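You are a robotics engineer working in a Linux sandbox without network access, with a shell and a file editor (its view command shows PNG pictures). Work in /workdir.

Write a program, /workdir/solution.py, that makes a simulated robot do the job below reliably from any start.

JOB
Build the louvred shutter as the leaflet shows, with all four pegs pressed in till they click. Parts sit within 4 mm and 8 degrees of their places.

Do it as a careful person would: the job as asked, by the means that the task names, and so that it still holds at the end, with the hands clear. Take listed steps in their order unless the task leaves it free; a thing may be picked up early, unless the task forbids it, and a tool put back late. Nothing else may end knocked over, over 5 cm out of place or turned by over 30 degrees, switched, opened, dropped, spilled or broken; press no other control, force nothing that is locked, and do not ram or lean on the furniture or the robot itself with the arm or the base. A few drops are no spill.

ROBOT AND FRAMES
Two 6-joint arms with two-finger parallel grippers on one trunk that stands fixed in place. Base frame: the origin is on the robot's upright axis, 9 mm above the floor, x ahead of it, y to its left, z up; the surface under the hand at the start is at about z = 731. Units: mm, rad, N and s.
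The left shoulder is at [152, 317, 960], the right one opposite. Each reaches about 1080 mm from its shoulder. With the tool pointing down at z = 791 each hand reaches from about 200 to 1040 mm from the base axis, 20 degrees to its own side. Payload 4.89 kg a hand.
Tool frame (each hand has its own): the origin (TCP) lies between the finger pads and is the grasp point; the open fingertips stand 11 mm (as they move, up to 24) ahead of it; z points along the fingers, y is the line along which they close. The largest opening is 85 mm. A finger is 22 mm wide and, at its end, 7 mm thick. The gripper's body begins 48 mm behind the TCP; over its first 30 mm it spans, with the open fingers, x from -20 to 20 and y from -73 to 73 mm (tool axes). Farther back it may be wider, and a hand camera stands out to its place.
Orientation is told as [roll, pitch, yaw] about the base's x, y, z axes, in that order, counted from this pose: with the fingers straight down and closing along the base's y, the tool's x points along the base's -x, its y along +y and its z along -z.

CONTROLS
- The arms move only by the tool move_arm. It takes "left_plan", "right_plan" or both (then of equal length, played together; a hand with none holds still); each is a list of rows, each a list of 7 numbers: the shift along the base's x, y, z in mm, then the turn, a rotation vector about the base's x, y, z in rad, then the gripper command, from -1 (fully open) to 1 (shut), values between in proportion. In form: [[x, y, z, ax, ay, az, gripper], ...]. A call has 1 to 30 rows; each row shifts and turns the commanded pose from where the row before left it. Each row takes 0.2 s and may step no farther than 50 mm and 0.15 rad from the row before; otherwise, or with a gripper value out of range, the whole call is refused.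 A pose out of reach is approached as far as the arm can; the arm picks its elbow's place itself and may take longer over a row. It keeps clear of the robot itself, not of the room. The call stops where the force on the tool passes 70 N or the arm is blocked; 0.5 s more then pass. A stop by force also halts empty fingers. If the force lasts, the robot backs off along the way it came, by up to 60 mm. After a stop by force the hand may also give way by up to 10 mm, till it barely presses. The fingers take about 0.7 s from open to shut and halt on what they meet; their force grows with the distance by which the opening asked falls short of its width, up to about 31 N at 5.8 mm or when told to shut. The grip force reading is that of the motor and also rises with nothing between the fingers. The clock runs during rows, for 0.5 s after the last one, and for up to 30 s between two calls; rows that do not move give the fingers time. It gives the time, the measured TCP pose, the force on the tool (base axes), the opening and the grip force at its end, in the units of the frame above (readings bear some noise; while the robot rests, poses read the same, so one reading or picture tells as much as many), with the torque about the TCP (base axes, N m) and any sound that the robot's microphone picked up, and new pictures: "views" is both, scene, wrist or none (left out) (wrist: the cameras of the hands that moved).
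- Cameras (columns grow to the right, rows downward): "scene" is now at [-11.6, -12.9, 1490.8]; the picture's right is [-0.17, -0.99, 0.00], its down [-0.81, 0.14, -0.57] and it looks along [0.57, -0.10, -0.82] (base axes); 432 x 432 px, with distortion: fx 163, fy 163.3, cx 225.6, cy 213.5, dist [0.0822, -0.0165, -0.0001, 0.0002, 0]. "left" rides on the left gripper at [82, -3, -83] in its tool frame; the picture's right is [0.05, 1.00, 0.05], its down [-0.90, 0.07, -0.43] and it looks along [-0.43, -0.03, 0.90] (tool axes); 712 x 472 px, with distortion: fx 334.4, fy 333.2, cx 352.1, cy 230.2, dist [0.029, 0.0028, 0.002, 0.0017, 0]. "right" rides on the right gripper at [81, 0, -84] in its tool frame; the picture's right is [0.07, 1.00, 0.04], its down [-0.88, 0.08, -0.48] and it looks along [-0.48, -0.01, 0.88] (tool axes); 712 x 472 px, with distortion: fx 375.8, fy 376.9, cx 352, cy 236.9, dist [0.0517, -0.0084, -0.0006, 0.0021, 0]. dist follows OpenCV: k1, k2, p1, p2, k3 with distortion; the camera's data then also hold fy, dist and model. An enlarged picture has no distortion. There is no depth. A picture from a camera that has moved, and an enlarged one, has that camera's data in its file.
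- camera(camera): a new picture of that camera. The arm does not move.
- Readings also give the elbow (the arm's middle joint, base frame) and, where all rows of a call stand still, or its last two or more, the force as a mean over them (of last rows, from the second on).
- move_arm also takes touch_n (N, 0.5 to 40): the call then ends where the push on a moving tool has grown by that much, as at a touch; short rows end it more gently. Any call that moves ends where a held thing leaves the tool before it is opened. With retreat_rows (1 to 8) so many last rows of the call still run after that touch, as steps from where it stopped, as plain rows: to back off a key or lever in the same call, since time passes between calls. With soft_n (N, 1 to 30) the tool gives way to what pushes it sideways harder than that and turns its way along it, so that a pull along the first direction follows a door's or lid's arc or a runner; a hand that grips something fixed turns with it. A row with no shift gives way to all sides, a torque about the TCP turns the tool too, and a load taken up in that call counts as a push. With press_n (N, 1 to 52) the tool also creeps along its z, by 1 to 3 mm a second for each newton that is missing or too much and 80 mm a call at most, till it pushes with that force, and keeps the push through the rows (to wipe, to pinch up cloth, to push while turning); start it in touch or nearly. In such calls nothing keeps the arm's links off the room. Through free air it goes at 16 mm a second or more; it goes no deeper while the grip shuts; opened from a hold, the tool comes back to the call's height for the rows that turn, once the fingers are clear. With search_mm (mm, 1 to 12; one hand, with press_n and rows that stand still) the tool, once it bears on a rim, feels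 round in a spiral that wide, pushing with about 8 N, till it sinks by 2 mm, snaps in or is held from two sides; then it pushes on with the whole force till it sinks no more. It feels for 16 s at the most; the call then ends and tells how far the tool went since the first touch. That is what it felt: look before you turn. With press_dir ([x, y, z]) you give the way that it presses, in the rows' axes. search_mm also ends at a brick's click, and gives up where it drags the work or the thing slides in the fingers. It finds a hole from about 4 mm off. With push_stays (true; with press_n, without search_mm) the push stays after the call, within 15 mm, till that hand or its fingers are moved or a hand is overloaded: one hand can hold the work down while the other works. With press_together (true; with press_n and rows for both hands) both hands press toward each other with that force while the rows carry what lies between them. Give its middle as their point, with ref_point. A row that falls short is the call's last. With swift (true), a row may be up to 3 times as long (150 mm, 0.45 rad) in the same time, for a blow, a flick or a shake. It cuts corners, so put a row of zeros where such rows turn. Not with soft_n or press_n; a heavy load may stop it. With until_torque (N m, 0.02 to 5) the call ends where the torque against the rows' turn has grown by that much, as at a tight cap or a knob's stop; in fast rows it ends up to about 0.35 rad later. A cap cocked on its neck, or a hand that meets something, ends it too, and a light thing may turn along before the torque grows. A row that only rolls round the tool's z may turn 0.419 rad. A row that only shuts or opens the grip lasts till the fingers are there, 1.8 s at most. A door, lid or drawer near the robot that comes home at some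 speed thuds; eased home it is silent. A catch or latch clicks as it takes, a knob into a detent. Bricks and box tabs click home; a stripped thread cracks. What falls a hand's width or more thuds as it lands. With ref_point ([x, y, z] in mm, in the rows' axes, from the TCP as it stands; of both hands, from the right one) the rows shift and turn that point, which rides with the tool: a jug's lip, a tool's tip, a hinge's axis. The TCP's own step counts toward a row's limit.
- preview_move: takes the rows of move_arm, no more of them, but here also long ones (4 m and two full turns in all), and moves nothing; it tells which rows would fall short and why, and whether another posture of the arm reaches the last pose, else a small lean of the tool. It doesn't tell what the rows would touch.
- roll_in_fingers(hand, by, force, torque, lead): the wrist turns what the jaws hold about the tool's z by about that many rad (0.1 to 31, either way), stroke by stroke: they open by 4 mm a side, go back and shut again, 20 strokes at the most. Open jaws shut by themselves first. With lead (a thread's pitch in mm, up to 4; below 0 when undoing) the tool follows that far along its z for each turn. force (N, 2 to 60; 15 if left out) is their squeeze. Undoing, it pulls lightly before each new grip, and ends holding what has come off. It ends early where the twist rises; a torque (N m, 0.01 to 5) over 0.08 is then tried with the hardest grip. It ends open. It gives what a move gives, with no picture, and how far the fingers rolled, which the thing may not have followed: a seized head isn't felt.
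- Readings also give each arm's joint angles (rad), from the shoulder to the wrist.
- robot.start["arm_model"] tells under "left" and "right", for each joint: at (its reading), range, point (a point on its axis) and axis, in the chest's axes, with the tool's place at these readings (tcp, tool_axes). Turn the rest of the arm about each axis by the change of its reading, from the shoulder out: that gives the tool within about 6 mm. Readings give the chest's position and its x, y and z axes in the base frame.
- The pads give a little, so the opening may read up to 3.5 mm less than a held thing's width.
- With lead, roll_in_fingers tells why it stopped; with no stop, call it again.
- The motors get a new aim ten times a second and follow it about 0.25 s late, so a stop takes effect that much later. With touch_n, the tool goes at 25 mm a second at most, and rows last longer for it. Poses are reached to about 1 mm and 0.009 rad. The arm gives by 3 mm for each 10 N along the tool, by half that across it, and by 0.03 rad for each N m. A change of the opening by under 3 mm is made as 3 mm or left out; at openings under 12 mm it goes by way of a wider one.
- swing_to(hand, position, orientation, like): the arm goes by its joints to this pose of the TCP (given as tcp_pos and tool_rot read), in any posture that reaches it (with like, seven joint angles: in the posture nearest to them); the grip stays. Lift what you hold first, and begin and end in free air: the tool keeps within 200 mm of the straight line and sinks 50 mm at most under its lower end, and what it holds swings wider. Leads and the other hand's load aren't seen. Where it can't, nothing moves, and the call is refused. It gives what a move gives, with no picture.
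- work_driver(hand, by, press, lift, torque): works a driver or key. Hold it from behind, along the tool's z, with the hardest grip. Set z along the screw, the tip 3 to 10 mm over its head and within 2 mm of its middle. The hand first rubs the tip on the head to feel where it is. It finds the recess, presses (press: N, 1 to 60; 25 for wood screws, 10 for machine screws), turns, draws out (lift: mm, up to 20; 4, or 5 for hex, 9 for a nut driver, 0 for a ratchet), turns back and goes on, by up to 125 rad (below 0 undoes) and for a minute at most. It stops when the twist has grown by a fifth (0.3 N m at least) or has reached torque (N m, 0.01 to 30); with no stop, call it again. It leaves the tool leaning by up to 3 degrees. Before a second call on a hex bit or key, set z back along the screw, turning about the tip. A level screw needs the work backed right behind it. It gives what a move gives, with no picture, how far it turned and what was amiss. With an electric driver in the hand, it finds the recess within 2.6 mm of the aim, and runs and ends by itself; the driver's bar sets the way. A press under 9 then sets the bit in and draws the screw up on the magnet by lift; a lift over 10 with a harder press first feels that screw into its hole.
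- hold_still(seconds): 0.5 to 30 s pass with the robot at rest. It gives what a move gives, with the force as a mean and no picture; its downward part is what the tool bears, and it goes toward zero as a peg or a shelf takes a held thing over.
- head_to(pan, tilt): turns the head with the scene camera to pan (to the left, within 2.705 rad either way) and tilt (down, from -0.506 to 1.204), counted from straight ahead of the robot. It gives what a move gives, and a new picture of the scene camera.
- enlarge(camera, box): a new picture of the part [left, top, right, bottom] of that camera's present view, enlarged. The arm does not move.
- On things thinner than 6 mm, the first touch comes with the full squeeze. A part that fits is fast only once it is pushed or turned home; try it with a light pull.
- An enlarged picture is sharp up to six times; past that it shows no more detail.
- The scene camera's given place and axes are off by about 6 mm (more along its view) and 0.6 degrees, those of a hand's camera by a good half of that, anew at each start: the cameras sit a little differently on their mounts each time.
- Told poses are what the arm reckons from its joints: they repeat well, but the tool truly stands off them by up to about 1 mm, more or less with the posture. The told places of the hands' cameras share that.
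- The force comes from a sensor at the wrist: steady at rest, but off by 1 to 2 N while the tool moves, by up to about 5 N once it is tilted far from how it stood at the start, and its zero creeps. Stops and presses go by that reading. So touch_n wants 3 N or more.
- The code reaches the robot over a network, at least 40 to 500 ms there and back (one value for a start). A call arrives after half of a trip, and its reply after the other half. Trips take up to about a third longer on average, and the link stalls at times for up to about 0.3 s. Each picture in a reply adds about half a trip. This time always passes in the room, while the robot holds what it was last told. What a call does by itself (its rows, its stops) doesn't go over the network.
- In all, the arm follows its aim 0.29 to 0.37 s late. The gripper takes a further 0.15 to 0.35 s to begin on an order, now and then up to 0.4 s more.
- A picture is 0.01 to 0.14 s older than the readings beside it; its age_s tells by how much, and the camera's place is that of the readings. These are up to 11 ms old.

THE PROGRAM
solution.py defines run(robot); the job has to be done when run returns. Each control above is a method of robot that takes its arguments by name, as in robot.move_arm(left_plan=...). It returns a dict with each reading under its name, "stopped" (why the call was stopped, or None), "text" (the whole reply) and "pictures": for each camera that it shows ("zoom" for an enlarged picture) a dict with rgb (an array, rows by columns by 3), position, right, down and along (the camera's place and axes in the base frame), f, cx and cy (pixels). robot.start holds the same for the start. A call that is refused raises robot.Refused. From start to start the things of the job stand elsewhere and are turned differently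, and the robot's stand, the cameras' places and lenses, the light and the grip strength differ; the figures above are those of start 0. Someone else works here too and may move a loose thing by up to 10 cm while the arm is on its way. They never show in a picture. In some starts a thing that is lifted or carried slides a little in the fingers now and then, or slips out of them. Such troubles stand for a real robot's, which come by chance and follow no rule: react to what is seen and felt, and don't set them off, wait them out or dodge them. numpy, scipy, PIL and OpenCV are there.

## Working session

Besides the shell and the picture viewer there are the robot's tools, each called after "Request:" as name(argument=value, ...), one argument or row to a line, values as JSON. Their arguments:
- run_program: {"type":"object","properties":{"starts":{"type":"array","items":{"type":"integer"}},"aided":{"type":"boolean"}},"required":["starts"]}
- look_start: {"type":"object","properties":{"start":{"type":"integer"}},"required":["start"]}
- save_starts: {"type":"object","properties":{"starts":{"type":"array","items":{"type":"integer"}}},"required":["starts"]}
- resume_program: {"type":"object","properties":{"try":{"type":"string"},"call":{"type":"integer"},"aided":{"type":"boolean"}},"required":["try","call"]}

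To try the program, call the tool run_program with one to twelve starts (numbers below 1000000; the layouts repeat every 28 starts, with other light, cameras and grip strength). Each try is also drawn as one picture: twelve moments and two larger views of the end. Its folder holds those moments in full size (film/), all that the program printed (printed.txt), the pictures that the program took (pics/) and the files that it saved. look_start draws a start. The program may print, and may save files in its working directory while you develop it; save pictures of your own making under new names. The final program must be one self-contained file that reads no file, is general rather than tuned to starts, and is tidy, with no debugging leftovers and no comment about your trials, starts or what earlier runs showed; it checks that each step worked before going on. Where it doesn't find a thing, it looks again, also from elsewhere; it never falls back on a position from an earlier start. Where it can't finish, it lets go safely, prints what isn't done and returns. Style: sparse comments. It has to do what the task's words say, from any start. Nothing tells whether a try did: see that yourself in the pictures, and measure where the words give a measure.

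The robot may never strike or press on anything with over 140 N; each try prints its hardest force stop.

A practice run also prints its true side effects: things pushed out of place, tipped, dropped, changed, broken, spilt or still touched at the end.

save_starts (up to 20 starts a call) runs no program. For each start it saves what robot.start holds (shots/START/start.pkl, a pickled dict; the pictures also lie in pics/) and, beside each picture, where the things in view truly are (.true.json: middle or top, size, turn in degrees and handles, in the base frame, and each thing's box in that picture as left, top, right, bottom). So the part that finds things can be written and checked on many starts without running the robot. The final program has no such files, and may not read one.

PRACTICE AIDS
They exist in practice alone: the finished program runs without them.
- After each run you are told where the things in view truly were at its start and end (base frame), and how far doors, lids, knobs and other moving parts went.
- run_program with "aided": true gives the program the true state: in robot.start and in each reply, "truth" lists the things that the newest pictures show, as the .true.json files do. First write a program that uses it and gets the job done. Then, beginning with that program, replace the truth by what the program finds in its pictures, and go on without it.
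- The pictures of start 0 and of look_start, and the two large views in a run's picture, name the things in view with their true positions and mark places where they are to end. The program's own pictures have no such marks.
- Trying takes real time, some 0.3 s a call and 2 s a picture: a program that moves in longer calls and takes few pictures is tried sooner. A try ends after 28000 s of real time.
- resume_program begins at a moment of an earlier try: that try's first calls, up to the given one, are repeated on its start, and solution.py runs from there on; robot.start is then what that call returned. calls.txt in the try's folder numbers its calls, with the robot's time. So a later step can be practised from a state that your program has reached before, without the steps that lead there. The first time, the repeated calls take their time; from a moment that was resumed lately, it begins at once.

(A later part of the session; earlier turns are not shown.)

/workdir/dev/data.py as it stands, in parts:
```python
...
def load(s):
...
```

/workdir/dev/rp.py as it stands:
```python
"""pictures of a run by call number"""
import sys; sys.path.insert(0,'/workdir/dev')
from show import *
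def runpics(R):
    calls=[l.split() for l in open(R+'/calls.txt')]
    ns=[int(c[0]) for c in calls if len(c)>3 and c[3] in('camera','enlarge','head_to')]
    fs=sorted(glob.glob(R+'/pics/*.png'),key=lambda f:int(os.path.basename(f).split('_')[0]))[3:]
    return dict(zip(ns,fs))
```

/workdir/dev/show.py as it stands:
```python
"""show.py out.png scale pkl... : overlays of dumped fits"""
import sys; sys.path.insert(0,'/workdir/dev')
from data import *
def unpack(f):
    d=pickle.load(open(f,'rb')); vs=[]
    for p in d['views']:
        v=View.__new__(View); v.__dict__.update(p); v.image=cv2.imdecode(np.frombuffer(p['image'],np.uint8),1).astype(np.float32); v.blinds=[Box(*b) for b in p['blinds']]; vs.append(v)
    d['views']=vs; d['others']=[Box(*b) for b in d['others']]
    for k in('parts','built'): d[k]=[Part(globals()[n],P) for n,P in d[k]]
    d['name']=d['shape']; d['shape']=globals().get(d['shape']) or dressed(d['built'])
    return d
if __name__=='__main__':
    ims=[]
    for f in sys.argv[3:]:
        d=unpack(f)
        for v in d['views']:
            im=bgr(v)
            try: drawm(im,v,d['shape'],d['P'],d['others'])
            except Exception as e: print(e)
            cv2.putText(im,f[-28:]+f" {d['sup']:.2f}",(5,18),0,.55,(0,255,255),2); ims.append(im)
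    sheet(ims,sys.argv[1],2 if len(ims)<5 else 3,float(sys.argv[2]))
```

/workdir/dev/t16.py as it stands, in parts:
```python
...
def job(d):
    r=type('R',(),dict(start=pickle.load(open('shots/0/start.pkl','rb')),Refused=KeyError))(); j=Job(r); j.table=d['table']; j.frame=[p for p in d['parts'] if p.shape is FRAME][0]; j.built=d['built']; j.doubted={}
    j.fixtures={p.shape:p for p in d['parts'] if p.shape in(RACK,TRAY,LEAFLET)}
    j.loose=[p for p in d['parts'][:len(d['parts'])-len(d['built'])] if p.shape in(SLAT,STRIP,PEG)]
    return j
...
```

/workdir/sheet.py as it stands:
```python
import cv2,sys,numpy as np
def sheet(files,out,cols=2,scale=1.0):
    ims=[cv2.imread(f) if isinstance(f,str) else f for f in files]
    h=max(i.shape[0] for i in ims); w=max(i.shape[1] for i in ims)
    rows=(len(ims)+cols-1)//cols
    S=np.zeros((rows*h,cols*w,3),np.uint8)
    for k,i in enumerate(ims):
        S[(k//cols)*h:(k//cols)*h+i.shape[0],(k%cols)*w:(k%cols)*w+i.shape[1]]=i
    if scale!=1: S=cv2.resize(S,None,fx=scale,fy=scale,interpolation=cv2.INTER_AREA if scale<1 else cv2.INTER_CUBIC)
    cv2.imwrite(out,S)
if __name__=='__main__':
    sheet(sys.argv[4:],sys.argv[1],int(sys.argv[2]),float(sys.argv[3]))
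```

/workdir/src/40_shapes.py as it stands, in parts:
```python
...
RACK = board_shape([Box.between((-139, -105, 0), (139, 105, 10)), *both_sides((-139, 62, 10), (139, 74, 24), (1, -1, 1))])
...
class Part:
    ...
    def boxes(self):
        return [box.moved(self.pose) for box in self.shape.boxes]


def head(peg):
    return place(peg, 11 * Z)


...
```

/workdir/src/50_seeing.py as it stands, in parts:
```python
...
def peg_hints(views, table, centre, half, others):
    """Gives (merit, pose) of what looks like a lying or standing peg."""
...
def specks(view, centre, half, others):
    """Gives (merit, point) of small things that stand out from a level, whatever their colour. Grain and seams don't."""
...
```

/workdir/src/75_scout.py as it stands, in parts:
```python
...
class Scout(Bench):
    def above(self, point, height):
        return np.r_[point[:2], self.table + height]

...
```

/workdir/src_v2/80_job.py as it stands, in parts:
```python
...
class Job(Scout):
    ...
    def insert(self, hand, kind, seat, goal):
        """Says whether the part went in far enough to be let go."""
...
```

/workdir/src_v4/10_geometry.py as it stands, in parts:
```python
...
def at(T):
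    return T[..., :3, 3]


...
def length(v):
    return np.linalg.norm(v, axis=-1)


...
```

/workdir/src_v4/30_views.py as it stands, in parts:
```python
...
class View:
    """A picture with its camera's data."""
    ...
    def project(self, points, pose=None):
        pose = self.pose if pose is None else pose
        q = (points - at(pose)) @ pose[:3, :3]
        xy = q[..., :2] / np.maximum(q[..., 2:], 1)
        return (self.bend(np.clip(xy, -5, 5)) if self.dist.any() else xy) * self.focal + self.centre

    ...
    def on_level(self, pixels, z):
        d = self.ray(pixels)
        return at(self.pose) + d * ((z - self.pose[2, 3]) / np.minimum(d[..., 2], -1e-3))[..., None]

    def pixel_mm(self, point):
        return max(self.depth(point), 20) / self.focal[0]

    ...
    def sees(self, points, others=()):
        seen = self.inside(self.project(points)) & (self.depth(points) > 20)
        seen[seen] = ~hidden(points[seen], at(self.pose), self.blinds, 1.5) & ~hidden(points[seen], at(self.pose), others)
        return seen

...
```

```bash
cd /workdir && export OMP_NUM_THREADS=1 OPENBLAS_NUM_THREADS=1 && cat dev/data.py | head -60; cat dev/t16.py | head -30; cat > dev/t22.py <<'E'
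"""t22.py run n0 n1 x y z : pictures between two calls that hold a point"""
import sys; sys.path.insert(0,'/workdir/dev')
from rp import *
import json
def loadpic(f):
    m=json.load(open(f[:-4]+'.json')); m['rgb']=cv2.imread(f)[:,:,::-1]; return View(m)
if __name__=='__main__':
    R=sys.argv[1]; n0,n1=map(int,sys.argv[2:4]); pts=np.array(list(map(float,sys.argv[4:]))).reshape(-1,3)
    for n,f in runpics(R).items():
        if n0<=n<=n1:
            v=loadpic(f)
            s=v.sees(pts)
            if s.any(): print(n,os.path.basename(f),s,v.project(pts).round().tolist(),[round(v.pixel_mm(p),2) for p in pts])
E
python3 dev/t22.py runs/023_start395 290 480 837 -271 746 983 -148 747
```

```text
import sys,os,glob,json,pickle
os.chdir('/workdir'); sys.path.insert(0,'/workdir')
from sheet import sheet
for f in sorted(glob.glob('src/*.py')): exec(compile(open(f).read(),f,'exec'))
np.set_printoptions(precision=2,suppress=True,linewidth=200)
STARTS=[s for s in range(112,140) if s not in(124,138)]
def pic(f):
    d=json.load(open(f[:-4]+'.json')); d['rgb']=cv2.imread(f)[:,:,::-1]
    return d
def load(s):
    r=[x for x in glob.glob(f'runs/0*_start{s}') if int(x[5:8])<=10][0]
    meta,truth=pickle.load(open(r+'/meta.pkl','rb'))
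    fs=sorted(glob.glob(r+'/pics/*.png'))[3:]
    fs=fs[:len(meta)]
    vs=[]
    for f,m in zip(fs,meta):
        v=View(pic(f)); v.label=m['label'].split()[0]; v.T=m['T']; v.file=f
        v.cam=m['cam'] if m['cam']!='zoom' else (m['label'].split()+['scene'])[1]
        if v.cam!='scene': v.blinds=[b.moved(m['T'][v.cam]) for b in hand_boxes(85)]
        vs.append(v)
    return vs,truth
def bgr(v): return np.clip(v.image[:,:,::-1],0,255).astype(np.uint8).copy()
def draw(im,v,shape,pose,col=(0,0,255),others=()):
    e=shape.outline(place(inv(pose),at(v.pose))); P=place(pose,e[:,0]); P=P[v.sees(P,others)]
    for p in v.project(P): cv2.circle(im,tuple((p*16).round().astype(int).tolist()),12,col,-1,cv2.LINE_AA,4)
    return im
def tpose(t,z=None): return flat_pose([*t['centre'][:2],t['centre'][2] if z is None else z],np.radians(t['yaw']))
def dyaw(A,B,m=360): return (np.degrees(heading(A[:3,0])-heading(B[:3,0]))+m/2)%m-m/2
def loadc(s):
    vs,tr=load(s); c=pickle.load(open('dev/cal.pkl','rb'))[s]
    for v in vs: v.pose=nudged(v.told,c[v.cam])
    return vs,tr,c['Fleft']
def yaws(z,step,span=360,about=0): return flat_pose((0,0,z),about+np.radians(np.arange(-span/2,span/2,step)))
def drawm(im,v,shape,P,others=(),reach=1.2,k=1,o=(0,0)):
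    m=Match(v,shape,P,reach,others); ok=m.trust*np.exp(-(m.misses(P)/2)**2)
    for p,g in zip(v.project(place(P,m.points)),ok): cv2.circle(im,tuple((((p-o+.5)*k-.5)*16).round().astype(int).tolist()),14,(0,255,0) if g>.5 else (0,0,255),-1,cv2.LINE_AA,4)
    return im
"""check_tray / find_board on dumped views; upside-down pegs"""
import sys; sys.path.insert(0,'/workdir/dev')
from show import *
import time
def job(d):
    r=type('R',(),dict(start=pickle.load(open('shots/0/start.pkl','rb')),Refused=KeyError))(); j=Job(r); j.table=d['table']; j.frame=[p for p in d['parts'] if p.shape is FRAME][0]; j.built=d['built']; j.doubted={}
    j.fixtures={p.shape:p for p in d['parts'] if p.shape in(RACK,TRAY,LEAFLET)}
    j.loose=[p for p in d['parts'][:len(d['parts'])-len(d['built'])] if p.shape in(SLAT,STRIP,PEG)]
    return j
def tray(r):
    f=sorted(glob.glob(r+'/f*find_strips.pkl'))[1:2]
    if not f: return
    f=f[0]; d=unpack(f); j=job(d); j.loose.append(Part(STRIP,d['P']))
    if TRAY not in j.fixtures: return print(f,'no tray')
    sups=[]; n=j.note; j.note=lambda sh,fo,l:(sups.extend(s for _,s in fo),n(sh,fo,l)); j.check_tray(d['views'])
    out=[]
    for p in j.of_kind(STRIP):
        keep=j.loose; j.loose=[q for q in keep if q.shape is PEG or q is p]
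        c=np.array([j.taking(h,STRIPS,p) for h in j.hands]); out.append(f'{np.isfinite(c).sum()} c{c.min():.1f}'); j.loose=keep
    print(f[5:22],len(j.of_kind(PEG)),np.sort(sups)[::-1][:4],out,flush=True)
def peg(f):
    d=unpack(f); pose=d['pose']; views=d['views']; ray=unit(at(pose)-at(views[0].pose)); pose=shift(36*ray)@pose
    P,s=best_fit(views,PEG,[shift(k*ray)@shift(head(pose))@DOWN@shift(-11*Z) for k in range(-36,49,6)],(6,6,6,.25,.25,FIXED),4,d['others'])
    vis=np.mean([v.sees(place(d['P'],KNOB.hull),d['others']) for v in views])
    if s>d['sup']-.15 or vis<.8: print(f[5:],f"{d['sup']:.2f} flipped {s:.2f} vis {vis:.2f} zz {d['P'][2,2]:.1f}",flush=True)
if __name__=='__main__':
    from multiprocessing import Pool
    P=Pool(2)
    if 't' in sys.argv[1]: P.map(tray,sorted(glob.glob('runs/01[78]*')),1)
    if 'p' in sys.argv[1]: P.map(peg,sorted(glob.glob('runs/018*/f*confirm_peg.pkl')),1)
314 357_zoom.png [ True  True] [[427.0, 247.0], [324.0, 158.0]] [np.float64(1.23), np.float64(1.37)]
315 358_zoom.png [ True False] [[73.0, 247.0], [-31.0, 157.0]] [np.float64(1.22), np.float64(1.37)]
329 373_zoom.png [False  True] [[838.0, 334.0], [30.0, 228.0]] [np.float64(0.24), np.float64(0.23)]
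331 375_zoom.png [False  True] [[849.0, 485.0], [73.0, 115.0]] [np.float64(0.19), np.float64(0.24)]
347 392_zoom.png [ True False] [[22.0, 202.0], [-37.0, 930.0]] [np.float64(0.23), np.float64(0.26)]
381 428_right.png [ True  True] [[191.0, 367.0], [403.0, 423.0]] [np.float64(0.87), np.float64(0.88)]
383 430_right.png [ True  True] [[510.0, 467.0], [480.0, 254.0]] [np.float64(0.88), np.float64(0.82)]
391 439_right.png [ True False] [[326.0, 170.0], [313.0, -116.0]] [np.float64(0.78), np.float64(0.69)]
395 443_right.png [ True  True] [[227.0, 368.0], [217.0, 140.0]] [np.float64(0.87), np.float64(0.77)]
401 449_right.png [ True False] [[28.0, 128.0], [-125.0, -175.0]] [np.float64(0.78), np.float64(0.69)]
425 474_zoom.png [ True False] [[562.0, 130.0], [-177.0, 35.0]] [np.float64(0.26), np.float64(0.25)]
445 495_zoom.png [False  True] [[833.0, 464.0], [71.0, 105.0]] [np.float64(0.19), np.float64(0.25)]
```

```bash
cd /workdir && export OMP_NUM_THREADS=1 OPENBLAS_NUM_THREADS=1 && python3 - <<'E'
import sys; sys.path.insert(0,'dev')
from t22 import *
R='runs/023_start395'; P=runpics(R); pts=np.array([[837,-271,746],[983,-148,747.]])
ims=[]
for n in (314,381,391,395,331,445):
    v=loadpic(P[n]); im=bgr(v)
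    for p in v.project(pts): cv2.circle(im,tuple(p.round().astype(int).tolist()),30,(0,255,255),1)
    cv2.putText(im,str(n),(5,18),0,.55,(0,255,255),2); ims.append(im)
sheet(ims,'v/a.png',2,0.9)
E
```

```text
(no output)
```

View /workdir/v/a.png

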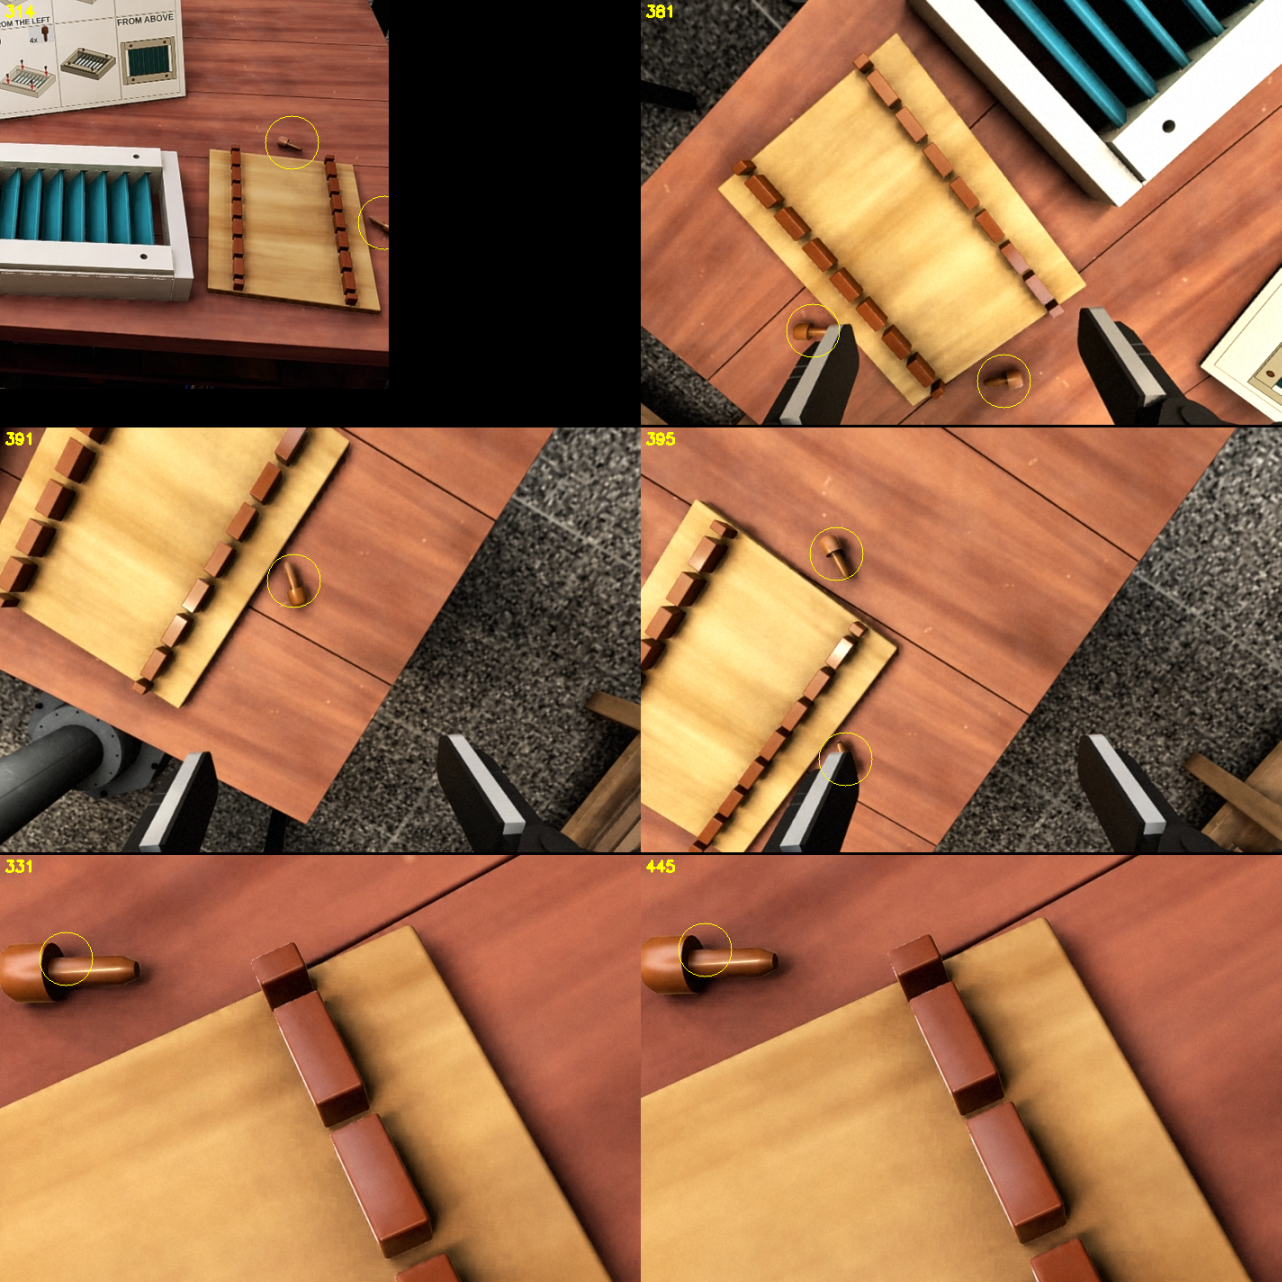

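```bash
cd /workdir && sed -n 1,195p src/50_seeing.py
```

```text
# ------------------------------------------------------------------ seeing

def harmonics(angle, signed):
    return np.stack([f(n * angle) for n in ((1, 3) if signed else (2, 4)) for f in (np.cos, np.sin)], -1) * (0.8, 0.8, 0.6, 0.6)


def edge_field(image, colour):
    """Strength and direction of edges: those that lead out of a colour, or any if none is given."""
    values = colour(image)[..., None] if colour else np.log(image + 20)
    gx, gy = (ndimage.gaussian_filter(values, (1, 1, 0), order) for order in ((0, 1, 0), (1, 0, 0)))
    if colour:
        strength = np.hypot(gx, gy)
        return harmonics(np.arctan2(-gy, -gx)[..., 0], True) * strength / np.hypot(strength, 0.15)
    gx, gy = (g - ndimage.gaussian_filter(g, (1.5, 1.5, 0)) for g in (gx, gy))
    double = ndimage.gaussian_filter(np.stack([(gx * gx - gy * gy).sum(-1), 2 * (gx * gy).sum(-1)], -1), (0.7, 0.7, 0))
    return harmonics(heading(double) / 2, False) * (length(double) / (length(double) + 0.0015))[..., None]


def sweep(views, shape, stances, centre, half, cell, block=400, apart=30, others=(), by_colour=True):
    """Slides the shape, in each stance, over a level area. Gives (score, pose) of the best places."""
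    eye, count = at(views[0].pose), np.maximum(np.ceil(2 * np.ones(2) * half / block), 1).astype(int)
    colour = shape.colour if by_colour else None
    side = np.ceil(2 * np.ones(2) * half / count / cell).astype(int)
    reach = max(length(box.corners()).max() for box in shape.boxes)
    slant = (length((centre - eye)[:2]) + np.max(half)) / (eye[2] - centre[2])
    pad = int(reach * np.hypot(1, min(slant, 1.5)) / cell) + 3
    origin = centre - cell * np.r_[side * count / 2 + pad, 0]
    columns, rows = side * count + 2 * pad
    ground = origin + cell * np.stack([*np.meshgrid(np.arange(columns), np.arange(rows)), np.zeros((rows, columns))], -1)
    field, best_margin = np.zeros((rows, columns, 4), np.float32), np.zeros((rows, columns))
    for view in views:
        pixels = view.project(ground)
        margin = ndimage.distance_transform_cdt(np.pad(view.sees(ground, others), 1))[1:-1, 1:-1]
        smooth = cv2.GaussianBlur(view.image, None, max(0.4 * cell / view.pixel_mm(centre), 0.5))
        use = margin > np.maximum(best_margin, 2)
        field[use], best_margin[use] = edge_field(view.sample(pixels, smooth), colour)[use], margin[use]

    def dropped(points):
        return (eye + (points - eye) * ((centre[2] - eye[2]) / np.minimum(points[:, 2] - eye[2], -1))[:, None])[:, :2]

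    scores = np.zeros((count[1] * side[1], count[0] * side[0]), np.float32)
    choice = np.zeros(scores.shape, int)
    for i, j in grid(range(count[0]), range(count[1])).astype(int) * side:
        window = np.ascontiguousarray(field[j:j + side[1] + 2 * pad, i:i + side[0] + 2 * pad])
        middle = origin[:2] + cell * (np.array((i, j)) + side / 2 + pad)
        here = np.s_[j:j + side[1], i:i + side[0]]
        for k, stance in enumerate(stances if window.any() else ()):
            pose = shift((*middle, 0)) @ stance
            p, along, out = np.swapaxes(shape.outline(place(inv(pose), eye)), 0, 1)
            spots, normals = edge_normals(lambda q: dropped(place(pose, q)), p, along, out)
            spots = np.clip((spots - middle) / cell + pad, 0, 2 * pad).round().astype(int)
            low, high = spots.min(0), spots.max(0)
            kernel = np.zeros((*(high - low + 1)[::-1], 4), np.float32)
            np.add.at(kernel, tuple((spots - low).T[::-1]), harmonics(heading(normals), colour) / len(p))
            score = cv2.matchTemplate(window[low[1]:high[1] + side[1], low[0]:high[0] + side[0]], kernel, cv2.TM_CCORR)
            choice[here][score > scores[here]] = k
            scores[here] = np.maximum(scores[here], score)
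    peaks = np.argwhere((scores == ndimage.maximum_filter(scores, int(2 * apart / cell) | 1)) & (scores > 0.1))
    peaks = sorted(peaks, key=lambda ji: -scores[tuple(ji)])[:80]
    return [(scores[j, i], shift(ground[j + pad, i + pad] * (1, 1, 0)) @ stances[choice[j, i]]) for j, i in peaks]


def edge_normals(project, points, along, out):
    spots = project(points)
    normals = unit(project(points + 0.2 * along) - spots)[:, ::-1] * (1, -1)
    return spots, normals * np.sign((normals * (project(points + 0.2 * out) - spots)).sum(-1, keepdims=True))


class Match:
    """Where a view shows the edges of a shape that is expected within reach mm of a pose."""

    def __init__(self, view, shape, pose, reach, others=()):
        edges = shape.outline(place(inv(pose), at(view.pose)))
        for sideways in (-1.5, 1.5):
            edges = edges[view.sees(place(pose, edges[:, 0] + sideways * edges[:, 2]), others)]
        self.view, self.points, self.outward, self.sought = view, edges[:, 0], edges[:, 2], len(edges)
        spots, self.normals = edge_normals(lambda q: view.project(place(pose, q)), *np.swapaxes(edges, 0, 1))
        self.scale = np.maximum(view.depth(place(pose, self.points)), 20) / view.focal[0]
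        pitch = np.maximum(reach / self.scale / 8, 0.5)
        steps = np.arange(-14, 15)
        across = (pitch[:, None] * self.normals)[:, None, None]
        lines = spots[:, None, None] + across * steps[:, None] + across[..., ::-1] * (1, -1) * np.arange(-2, 3)[:, None, None]
        profile = view.sample(lines).mean(1)
        slope = length(ndimage.gaussian_filter1d(profile, 1, 1, 1))
        contrast = np.maximum(slope - ndimage.uniform_filter1d(slope, 15, 1), 0) / (length(profile) + 20)
        merit = contrast / (contrast + 0.03) * (slope == ndimage.maximum_filter1d(slope, 3, 1))
        if shape.colour:
            inside = shape.colour(profile)
            inside = np.exp(2 * (inside - inside.max(1, keepdims=True))) if shape.colour is white else inside
            step = np.roll(inside, 3, 1) - np.roll(inside, -3, 1) * (0.6 if shape.colour is teal else 1)
            merit *= np.clip(step + 0.6 * (shape.colour is reddish), 0, 1)
        k = np.argmax((merit * np.exp(-(steps / 10) ** 2))[:, 4:-4], 1) + 4
        n = np.arange(len(k))
        before, peak, after = slope[n, k - 1], slope[n, k], slope[n, k + 1]
        fine = np.clip(0.5 * (after - before) / np.maximum(2 * peak - before - after, 1e-6), -0.5, 0.5)
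        self.pixels = spots + self.normals * (pitch * (steps[k] + fine))[:, None]
        self.trust = ramp(merit[n, k], 0.1, 0.35) * view.inside(self.pixels)
        self.blur = 0.25 + 0.35 * self.scale

    def misses(self, pose, camera=None):
        """Distances from the found edges, in units of their accuracy."""
        return ((self.view.project(place(pose, self.points), camera) - self.pixels) * self.normals).sum(-1) * self.scale / self.blur

    def agreeing(self, pose, camera=None):
        return self.trust * np.exp(-(self.misses(pose, camera) / 2) ** 2)


def solve(misses, trust, spread, start, softness):
    """Robust least squares with a prior of the given spread around zero."""
    x = start.copy()
    for _ in range(4):
        r = misses(x)
        J = np.stack([(misses(x + 0.001 * step) - r) / 0.001 for step in np.diag(spread)], 1)
        w = 0.2 * trust / (1 + (r / softness) ** 2) ** 2
        x -= spread * np.linalg.solve(J.T @ (w[:, None] * J) + np.eye(len(x)), J.T @ (w * r) + x / spread)
    return x


def fit(views, shape, pose, spread, reach=6, others=()):
    """Lays the shape on its edges. The spread tells how far it may be off, along and about its own axes.

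    Gives the pose and the share of its visible outline that the views confirm, marked down for each end that they don't.
    """
    spread, d = np.array(spread, float), np.zeros(6)
    shape = STRIP_ON_EDGE if shape is STRIP and abs(pose[2, 1]) > 0.8 else shape
    for width in np.geomspace(max(reach, 1.2), 1.2, 3 + (reach > 3) + (reach > 8)):
        matches = [Match(view, shape, nudged(pose, d), width, others) for view in views]
        if sum(m.sought for m in matches) < 12:
            return pose, 0.0
        d = solve(lambda x: np.concatenate([m.misses(nudged(pose, x)) for m in matches]),
                  np.concatenate([m.trust for m in matches]), spread, d,
                  np.maximum(width / np.concatenate([m.blur for m in matches]), 2.5))
    pose = nudged(pose, d)
    support = np.concatenate([m.agreeing(pose) for m in matches]).mean()
    matches = [Match(view, shape, pose, 3.5, others) for view in views if shape.ends]
    for end in shape.ends:
        trust = np.concatenate([m.trust[m.outward @ end > 0.3] for m in matches])
        support *= np.interp(trust.mean(), (0.1, 0.4), (0.5, 1)) if len(trust) > 2 else 1
    return pose, support


def sliding(shape, normal, play, wobble=0.6, rise=0.6):
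    """The spread of a shape that can slide and turn on a plane, given by its normal in the shape's axes."""
    across = abs(normal) > 0.7
    levers = length(np.cross(np.eye(3)[:, None], shape.hull)).max(1)
    spread = np.r_[np.where(across, rise, play), np.where(across, play, wobble) / levers]
    return spread * (1, 1, 1, 1, 1, FIXED if shape is PEG else 1)


def distinct(shape, found):
    """Of (merit, pose) pairs, those that do not lie in a better one."""
    kept = []
    for merit, pose in sorted(found, key=lambda f: -f[0]):
        if all(box.distance(at(pose)) > 6 for _, other in kept for box in Part(shape, other).boxes()):
            kept.append((merit, pose))
    return kept


def best_fit(views, shape, poses, spread, reach, others=(), enough=1):
    best = None, -1.0
    for pose in poses:
        best = max(fit(views, shape, pose, spread, reach, others), best, key=lambda found: found[1])
        if best[1] > enough:
            break
    return best


def adjust_mount(sightings, frame, frame_spread, mount_spread):
    """The frame pose and the camera's correction that explain all (view, fitted pose) pairs, and the least support."""
    matches = [Match(view, FRAME, pose, 1.2) for view, pose in sightings]
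    spread = np.r_[frame_spread, mount_spread]
    x = np.zeros(12)
    for softness in (200, 6, 3):
        x = solve(lambda x: np.concatenate([m.misses(nudged(frame, x), nudged(m.view.told, x[6:])) for m in matches]),
                  0.3 * np.concatenate([m.trust for m in matches]), spread, x, softness)
    frame = nudged(frame, x)
    return frame, x[6:], min(m.agreeing(frame, nudged(m.view.told, x[6:])).sum() / max(m.sought, 1) for m in matches)


def stands_out(views, pose, others):
    """Near 1 where a peg's outline encloses something redder than what lies on every side of it."""
    view = min(views, key=lambda v: length(v.project(at(pose)) / v.size - 0.5))
    p, _, out = np.swapaxes(PEG.outline(place(inv(pose), at(view.pose))), 0, 1)
    seen = view.sees(place(pose, p - 2 * out), others)
    if seen.sum() < 20:
        return 0.0
    p, out = p[seen], out[seen]
    inner, *outer = (view.sample(view.project(place(pose, p + k * out))) for k in (-2, 2.5, 6))
    redder = np.clip((reddish(inner) - reddish(np.array(outer))) / 0.4, -1, 1).mean(0)
    sides = np.maximum(out @ out[::4].T, 0) ** 4
    return ramp((redder @ sides / sides.sum(0)).min(), -0.3, 0.9) * ramp(inner[:, 0], 25, 50).mean()


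def peg_hints(views, table, centre, half, others):
    """Gives (merit, pose) of what looks like a lying or standing peg."""
```

```bash
cd /workdir && export OMP_NUM_THREADS=1 OPENBLAS_NUM_THREADS=1 && grep -n "RACK\|TRAY\|^PEG\|^KNOB\|def brown\|def wood" -A2 src/40_shapes.py | head -60; cat > dev/t23.py <<'E'
import sys; sys.path.insert(0,'/workdir/dev')
from t22 import *
from t16 import job
R='runs/023_start395'; P=runpics(R); pts=np.array([[837,-271,746],[983,-148,747.]])
d=unpack(R+'/f389_confirm_peg.pkl'); j=job(d); others=j.boxes()
print([(t['name'],t['centre'],t['yaw']) for t in unpack(R+'/f042_find_board.pkl')['truth'] if 'board' in t['name']], at(j.fixtures[RACK].pose) if RACK in j.fixtures else None)
for n in (314,381,383,391,395):
    v=loadpic(P[n]); c=v.on_level(v.centre+(0,-50),j.table); half=160 if n!=314 else 300
    H=sorted([(m,head(p)) for m,p in peg_hints([v],j.table,c,half,others)],key=lambda h:-h[0])
    S=sorted(specks(v,j.above(c,12),half,others),key=lambda h:-h[0])
    f=lambda L:' '.join(f"{m:.2f}{'*' if length((pts-p)[:,:2]).min()<22 else ''}" for m,p in L[:14])
    print(n,'H',f(H)); print('    S',f(S))
E
python3 dev/t23.py
```

```text
147:PEG_STEM, PEG_HEAD = ((-19, 2), (-15, 3.85), (5, 3.85)), ((5, 8), (16.5, 8), (19, 6))
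148:PEG, KNOB = Turned([PEG_STEM, PEG_HEAD], 1.5), Turned([PEG_HEAD], 1.5)
149-LEAFLET = Slab(Box(shift(4 * Z) @ turn(Y, 0.48) @ shift(148.5 * Z), (0.9, 210, 148.5)), white, 0, 12)
150:RACK = board_shape([Box.between((-139, -105, 0), (139, 105, 10)), *both_sides((-139, 62, 10), (139, 74, 24), (1, -1, 1))])
151:TRAY = board_shape([Box.between((-100, -145, 0), (100, 145, 10)), Box.between((40, -110, 10), (70, 110, 36)),
152-                    *both_sides((-85, 53, 10), (15, 63, 18), (1, -1, 1))], grid((55,), (-90, -30, 30, 90), (36,)))
153-SURFACES = np.array((0, 10, 18, 24, 50))
[('slat board', [811.0, -143.0, 751.0], 4.0)] None
314 H 0.35 0.33 0.25 0.21 0.21 0.19 0.19 0.18 0.18 0.18 0.17 0.16 0.16 0.15
    S 0.17 0.16 0.15 0.14
381 H 0.31 0.19 0.17 0.16 0.14 0.14 0.14 0.14 0.13 0.13 0.12 0.12 0.12 0.12
    S 0.18 0.16 0.15 0.15
383 H 0.23 0.23 0.18 0.18 0.16 0.14 0.13* 0.13 0.13 0.12 0.12 0.10 0.10 0.08
    S 0.30* 0.26 0.24 0.16 0.15 0.14
391 H 0.19 0.19 0.15 0.12 0.12 0.11* 0.10 0.10 0.09 0.08 0.07 0.07 0.07 0.07
    S 0.31* 0.20 0.16 0.15
395 H 0.21 0.14 0.13 0.10 0.09 0.09 0.09 0.08 0.07 0.07 0.07* 0.07 0.06 0.06
    S 0.34* 0.18
```

```bash
cd /workdir && export OMP_NUM_THREADS=1 OPENBLAS_NUM_THREADS=1 && sed -n 1,25p src/40_shapes.py; sed -n 125,147p src/40_shapes.py; grep -c . /dev/null; grep "find_board" runs/02[03]_*/log.txt | cut -c1-130 | awk '{print $1,$6,$7}' | sed 's/log.txt:.*\[[0-9]* / /' | awk '{k=$1" "$2; a[k]=a[k]" "$3} END{for(k in a) print k,a[k]}' | sort | cut -c1-150;  python3 dev/show.py v/a.png 1 runs/023_start395/f042_find_board.pkl
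```

```text
# ------------------------------------------------------------------ shapes

def ramp(v, low, high):
    return np.clip((v - low) / (high - low), 0, 1)


def white(rgb):
    top = rgb.max(-1) + 1
    return ramp(rgb.min(-1) / top, 0.52, 0.74) * 1.25 * np.log(np.maximum(top / 50, 1))


def teal(rgb):
    cool = rgb[..., 1:].min(-1)
    return ramp((cool - rgb[..., 0]) / (rgb.max(-1) + 12), 0.13, 0.3)


def reddish(rgb):
    r, g, b = np.moveaxis(rgb, -1, 0) + 10
    return 4 * np.log(np.maximum(r / g / 1.25, 1)) * ramp((g - b + 6) / (abs(r - b) + 6), -0.02, 0.06)


def rim(corners, spacing, up=Z):
    """Edge samples (point, tangent, outward) round a face whose corners run anticlockwise."""
    rows = []
    for a, b in zip(np.array(corners, float), np.roll(corners, -1, 0)):
def strip_shapes():
    """A strip that lies flat, one on edge, and one on the frame, where it is white on white but for its holes."""
    box = Box(np.eye(4), (135, 20, 6))
    holes = [hole_rim(np.array((x, 0, 6 * s)), s) for x in (-100, 100) for s in (-1, 1)]
    faces = [face_rim(box, up, 5) for up in (Z, -Z, Y, -Y)]
    return (Solid([box], white, rims) for rims in (faces[:2] + holes, faces + holes, holes[1::2]))


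def board_shape(boxes, holes=()):
    return Solid(boxes, None, [*(face_rim(box, Z, 6) for box in boxes), *map(hole_rim, holes)])


SLOT_LEAN = np.radians(35)
RAIL_TOP = 42
HOLES = grid((-100, 100), (-96, 96), (RAIL_TOP,))
SLAT_SEATS = [shift((30 * k - 105, 0, 23.3)) @ turn(Y, SLOT_LEAN) for k in range(8)]
STRIP_SEATS = [shift((0, y, 48)) for y in (-96, 96)]

FRAME = frame_shape()
STRIP, STRIP_ON_EDGE, LAID_STRIP = strip_shapes()
SLAT = Slab(Box(np.eye(4), (3, 88, 20)), teal, 1.6, 4)
STRIP.ends, STRIP_ON_EDGE.ends, SLAT.ends = (X, -X), (X, -X), (Y, -Y)
PEG_STEM, PEG_HEAD = ((-19, 2), (-15, 3.85), (5, 3.85)), ((5, 8), (16.5, 8), (19, 6))
0
runs/020_start338/ RACK  0.23 0.29
runs/020_start341/ RACK  0.23 0.23 0.18 0.24
runs/020_start345/ RACK  0.18
runs/020_start351/ RACK  0.46
runs/020_start352/ RACK  0.35 0.35 0.31 0.31
runs/023_start395/ RACK  0.29
runs/023_start407/ RACK  0.28
runs/023_start419/ RACK  0.32 0.33 0.25
```

View /workdir/v/a.png

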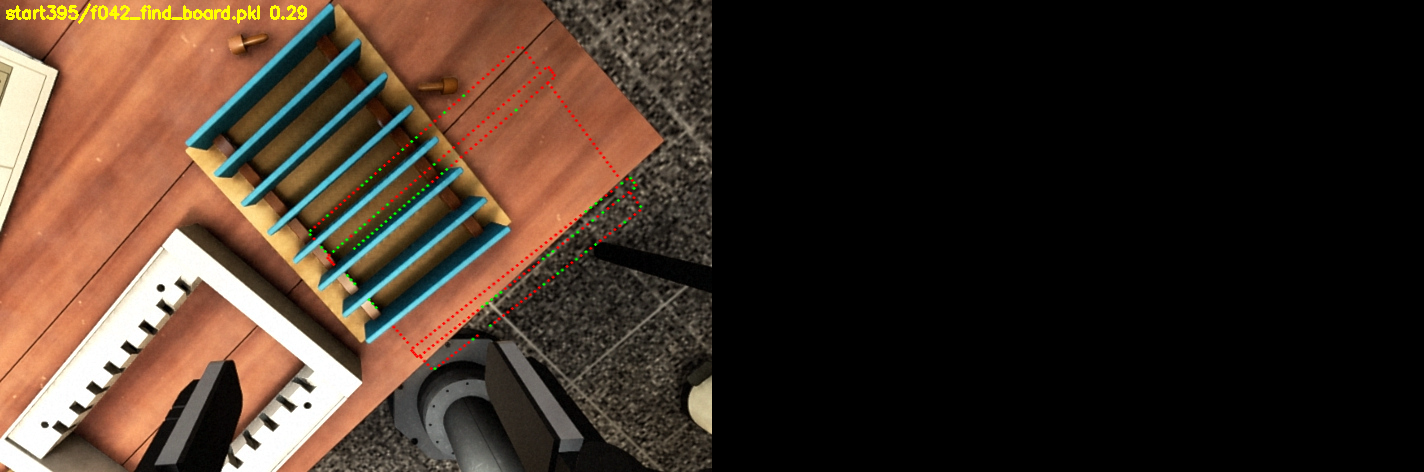

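```bash
cd /workdir && sed -n 232,356p runs/023_start410/log.txt | grep -v "confirm_peg PEG 0.[0-4]\|fit_frame" | cut -c1-175 | head -90
```

```text
[324 666s r896] feel left [ 0.8  0.2 -0.1] F[ 0.7  0.4 -1.1] load [-0.6 93.9 49.5]
[325 668s r899] feel left [-0.6  0.1  0.4] F[-1.2  0.4 -1.8] load [ 1.1 96.4 48.8]
[326 669s r900] jaws right 47 -> 47.3 at [807.7 -71.1 808.4] tilt 0 cam [-1.   0.2  0. ]
[329 674s r906]   fit sitting LAID_STRIP 0.99 d [0.7 0.  0.4] r[ 0.  -0.  -0.2] 
[329 674s r906] fill DONE 10
[335 684s r918]   fit confirm_peg PEG 0.90 d [  3.5  -1.6 -32. ] r[-1.5 -8.3  0. ] true [-1.7  0.3  2.7]
[335 684s r919]   fit confirm_peg PEG 0.69 d [-0.6 -0.3 32.5] r[ 0.2 -0.1 -0. ] true [ 0.   0.5 19.1]
[339 691s r926]   fit confirm_peg PEG 0.88 d [  1.5   0.9 -32.8] r[ 2.8 -2.   0. ] true [-0.2  0.3  1.5]
[339 691s r927]   fit confirm_peg PEG 0.68 d [-0.6  0.  33.2] r[-0.3 -0.2 -0. ] true [-0.1  0.8 20.1]
[343 698s r935]   fit confirm_peg PEG 0.92 d [35.4 -0.4  0.2] r[ 0.1  0.6 -0. ] true [ 0.5 -0.2  0.9]
[347 705s r943]   fit confirm_peg PEG 0.87 d [35.3 -0.  -0.4] r[0.  0.2 0. ] true [0.2 0.6 0.2]
[347 705s r943] find PEG missing 0 [ 785 -508  768] [ 724 -497  768] [ 579 -412  747] [ 644 -467  756]
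[347 705s r968] plan_pick right [ 724.2 -497.3  768.4] grasp 10 [ 0.   0.  31.3] w16 tilt 0 cam [-1.   0.3  0. ]
[351 725s r984]   fit close_in PEG 0.93 d [-0.2 -0.1  0. ] r[-0.2  0.3 -0. ] true [ 0.4 -0.1  1.5]
[353 730s r988] feel left [-0.1  0.3  0.3] F[-0.9  0.4 -0.5]
[354 731s r990] jaws right 0 -> 15.6 at [ 724.3 -497.5  799.5] tilt 1 cam [-1.   0.3 -0. ]
[356 733s r995]   fit check_hold PEG 0.91 d [-0.5 -0.   0.4] r[ 0.3 -1.  -0. ] true [ 0.4 -0.3  0.7]
[357 736s r998]   ! right stopped in row 10 (right hand): the held thing left the tool; the commanded pose is now the measured one  F [-1.3, 0.0, -1.1] op 0.0
[357 736s r998] SETBACK play a part slipped from the fingers
[363 745s r1011]   fit sitting PEG 0.11 d [ 0.6 -3.1  0.3] r[1.8 0.3 0. ] true [  0.7 -57.9 -39.3]
[369 756s r1026]   fit confirm_peg PEG 0.91 d [  1.2   0.8 -34.5] r[ 0.7 -2.4  0. ] true [-0.4 -0.1  1.4]
[369 756s r1027]   fit confirm_peg PEG 0.75 d [ 0.1  1.  34.8] r[-0.3 -0.3  0. ] true [ 0.2  0.1 20.3]
[373 763s r1036]   fit confirm_peg PEG 0.93 d [35.6 -0.5  0.2] r[ 0.  -0.9 -0. ] true [0.1 0.1 0.8]
[377 770s r1046]   fit confirm_peg PEG 0.88 d [35.9  0.2  0.5] r[ 0.2 -0.7  0. ] true [-0.   0.   1.1]
[381 777s r1055]   fit confirm_peg PEG 0.89 d [36.6  0.6  0.3] r[ 0.3 -0.  -0. ] true [0.4 0.  0.6]
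[381 777s r1055] find PEG missing 0 [ 783 -508  769] [ 580 -412  746] [ 645 -467  756] [ 679 -304  746]
[381 777s r1084] plan_pick right [ 783.4 -507.8  768.6] grasp 10 [ 0.   0.  31.3] w16 tilt 0 cam [-1.   0.3  0. ]
[385 796s r1099]   fit close_in PEG 0.90 d [0.2 0.1 0.1] r[-0.3  0.8  0. ] true [0.1 0.2 1.3]
[387 801s r1103] feel left [0.  0.9 0.6] F[-1.1  0.4 -0.2]
[388 803s r1105] jaws right 0 -> 16.0 at [ 782.7 -509.   799.3] tilt 1 cam [-1.   0.3 -0. ]
[390 805s r1109]   fit check_hold PEG 0.98 d [-0.3 -0.1  0.2] r[ 0.3 -1.2 -0. ] true [0.5 0.5 1.1]
[392 809s r1114]   fit check_hold PEG 0.92 d [-0.1  0.1  0. ] r[ 0.2 -0.1 -0. ] true [0.8 0.5 0.6]
[394 809s r1116]   fit insert_peg STRIP 0.66 d [-0.2  0.3  0.5] r[-1.1  0.1 -0. ] true [-0.3 -0.9 -0.5]
[396 812s r1124] feel left [ 0.1  0.4 -1. ] F[-0.6  1.  -0.6] load [-99.3 -95.7  67.6]
[397 814s r1132]   ! right stopped in row 4 (right hand): touch  F [-0.6, 0.2, -0.4] op 16.0
[397 814s r1132] feel left [-0.3  0.1 -2. ] F[-0.6  0.2 -0.4] load [-99.  -95.3  57.6]
[398 816s r1136] jaws right 23 -> 22.4 at [ 688.5 -244.6  826.1] tilt 1 cam [-0.9  0.4 -0. ]
[403 824s r1144]   fit sitting PEG 0.94 d [1.  0.7 5.8] r[-0.2 -0.1 -0. ] true [-1.1  0.4  3.2]
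[405 830s r1152]   ! right stopped in row 9 (right hand): touch  F [-0.7, 0.3, 0.0] op 0.0
[405 830s r1152] feel left [ -0.2  -0.1 -10.9] F[-0.7  0.3  0. ]
[406 834s r1171]   ! right  ['heard: snap'] F [-12.5, 0.9, 52.1] op 0.0
[406 834s r1171] play PRESS [ 691.2 -244.5  830.1] F[-12.5   0.9  52.1] op 0.0 {'stopped': None, 'heard': 'snap'}
[408 837s r1186] fill DONE 11
[408 837s r1203] plan_pick right [ 644.6 -467.   756. ] grasp 72 [18.4  0.  30.4] w16 tilt 56 cam [-0.2 -0.5  0.8]
[412 852s r1217]   fit close_in PEG 0.84 d [-0.  -0.8  0.1] r[-0.3  0.7  0. ] true [0.1 0.8 1. ]
[414 858s r1221] feel left [-0.4 -0.7 -0.2] F[-0.9  0.8 -4.7]
[415 859s r1223] jaws right 0 -> 15.6 at [ 657.  -438.2  774.4] tilt 55 cam [-0.2 -0.5  0.8]
[417 861s r1226]   fit check_hold PEG 0.94 d [-0.6 -0.5 -0. ] r[0.2 2.2 0. ] true [-0.1  0.6  1. ]
[418 864s r1230]   ! right stopped in row 10 (right hand): the held thing left the tool; the commanded pose is now the measured one ['heard: thud, thud'] F [-0.7, -0.3, -3.2] 
[418 864s r1230] SETBACK play a part slipped from the fingers
[419 867s r1233]   ! right  ['heard: thud'] F [-1.0, 0.2, -1.5] op 85.3
[424 873s r1242]   fit sitting PEG 0.13 d [ 1.2 -1.9  2.9] r[ 0.7  0.6 -0. ] true [  -1.2 -188.9    0.3]
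[430 885s r1255]   fit confirm_peg PEG 0.63 d [33.4  2.  -0.2] r[ 4.7  7.9 -0. ] true [ 3.  -1.2  1.2]
[434 892s r1263]   fit confirm_peg PEG 0.92 d [36.4  0.7  0.1] r[ 0.1 -1.1 -0. ] true [-0.1 -0.1  0.5]
[519 1082s r1475]   fit confirm_peg PEG 0.70 d [35.2 -1.1  0.1] r[-0.   4.8  0. ] true [   3.9 -126.8   -1.1]
[525 1094s r1488]   fit confirm_peg PEG 0.51 d [49.2  1.5 -9.8] r[-0.4  0.5  0. ] true [ -38.2  255.2 -307.8]
[557 1171s r1564] find PEG missing 1 [ 578 -412  749] [ 679 -304  746]
[557 1171s r1571] plan_pick right [ 578.3 -412.2  749.1] grasp 34 [19.2  0.  20.9] w16 tilt 49 cam [ 0.3 -0.6  0.8]
[562 1190s r1586]   fit close_in PEG 0.60 d [-0.5 -0.2  0.2] r[ 0.5 -2.6 -0. ] true [-2.5  1.5  1. ]
[564 1195s r1590] feel left [-0.8  0.5 -0.1] F[ 0.3  0.2 -3.4]
[565 1196s r1592] jaws right 0 -> 16.0 at [ 566.5 -391.5  763.2] tilt 52 cam [ 0.3 -0.5  0.8]
[567 1198s r1596]   fit check_hold PEG 0.90 d [-1.9 -0.2  0.4] r[0.8 9.3 0. ] true [-0.7  0.2  0. ]
[569 1204s r1605]   fit measure_hold PEG 0.87 d [ 8.4 -0.2 -6.2] r[ 1.  -4.8  0.1] true [-0.9  0.2 -0.1]
[569 1204s r1605]   fit measure_hold PEG 0.47 d [-3.8 -1.5 -1. ] r[-2.9  0.9  0. ] true [2.9 1.7 1. ]
[569 1204s r1605]   fit measure_hold PEG 0.45 d [-0.   1.3  0.2] r[ 0.3  0.6 -0. ] true [2.9 0.4 0.9]
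[573 1219s r1625]   fit check_hold PEG 0.79 d [-1.2  0.6 -2.6] r[ 2.  -1.8  0. ] true [4.7 0.2 2.6]
[575 1224s r1632]   fit measure_hold PEG 0.83 d [15.6  0.4 -3.8] r[  2.7 -18.8  -0.2] true [-0.5  0.4  0.1]
[575 1224s r1632]   fit measure_hold PEG 0.74 d [-0.   0.  -0.3] r[ 0.  -0.2  0. ] true [-0.5  0.4  0.4]
[575 1224s r1632]   fit measure_hold PEG 0.64 d [-0.3 -0.  -0.3] r[0.  0.9 0. ] true [-0.2  0.4  0.7]
[578 1228s r1640]   fit insert_peg STRIP 0.91 d [-0.1  0.3  0.2] r[-0.1 -0.1  0.1] true [ 0.3 -0.6 -0.2]
[580 1232s r1651] feel left [ 0.1 -0.1  0.3] F[-1.9  0.6  1.2] load [-99.5  96.9  65.7]
[581 1234s r1656] feel left [ 0.   0.  -1.3] F[-1.2  1.1  3.5] load [-99.3  96.9  62.4]
[582 1235s r1660] jaws right 23 -> 23.5 at [710.6 -65.6 824.4] tilt 37 cam [-0.7 -0.5 -0.6]
[587 1244s r1669]   fit sitting PEG 0.95 d [ 1.2  0.9 12.7] r[-0.5  0.1  0. ] true [0.  0.4 1.1]
[589 1250s r1676]   ! right stopped in row 9 (right hand): touch  F [-1.0, 0.6, 0.1] op 0.0
[589 1250s r1676] feel left [ -0.7   0.  -15.7] F[-1.   0.6  0.1]
[590 1254s r1694]   ! right  ['heard: snap'] F [-15.0, -5.7, 52.8] op 0.0
[590 1254s r1694] play PRESS [724.8 -55.1 830.3] F[-15.   -5.7  52.8] op 0.0 {'stopped': None, 'heard': 'snap'}
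[592 1257s r1709] fill DONE 12
[653 1390s r1855]   fit confirm_peg PEG 0.59 d [29.4  0.9  4.6] r[-0.6  2.6  0. ] true [-99.8 148.4 306.8]
[715 1559s r2011] find PEG missing 1 [ 679 -304  746]
[715 1559s r2014] plan_pick right [ 678.6 -304.4  745.9] grasp 280 [ 19.8   0.  -16.5] w8 tilt 15 cam [-0.6 -0.8 -0.3]
[719 1568s r2021]   fit close_in PEG 0.88 d [ 0.4 -0.3  0.1] r[ 0.2  1.1 -0. ] true [-0.3  0.4  0.4]
[721 1573s r2025] feel left [0.6 0.1 0.6] F[-1.8  1.2  1.2]
[722 1575s r2027] jaws right 0 -> 7.5 at [ 667.5 -317.1  765.5] tilt 16 cam [-0.6 -0.7 -0.3]
[723 1577s r2034] plan_handover [650.    0.  868.1] r[-25.9 -88.2 -59.4] (np.int64(16), np.int64(21))
[727 1591s r2054]   fit measure_hold PEG 0.97 d [-2.6  2.1 -9.7] r[-13.4  -8.8   0.1] true [0.8 0.8 0.1]
[727 1591s r2054]   fit measure_hold PEG 0.96 d [0.2 0.1 0.1] r[ 0.2  0.2 -0. ] true [0.6 0.7 0. ]
[727 1591s r2054]   fit measure_hold PEG 0.00 d [ 0.  0. -0.] r[-0.  0. -0.] true [0.6 0.7 0. ]
[729 1597s r2061] feel left [-0.1  0.3 -1. ] F[-0.7 -0.4  2.5]
```

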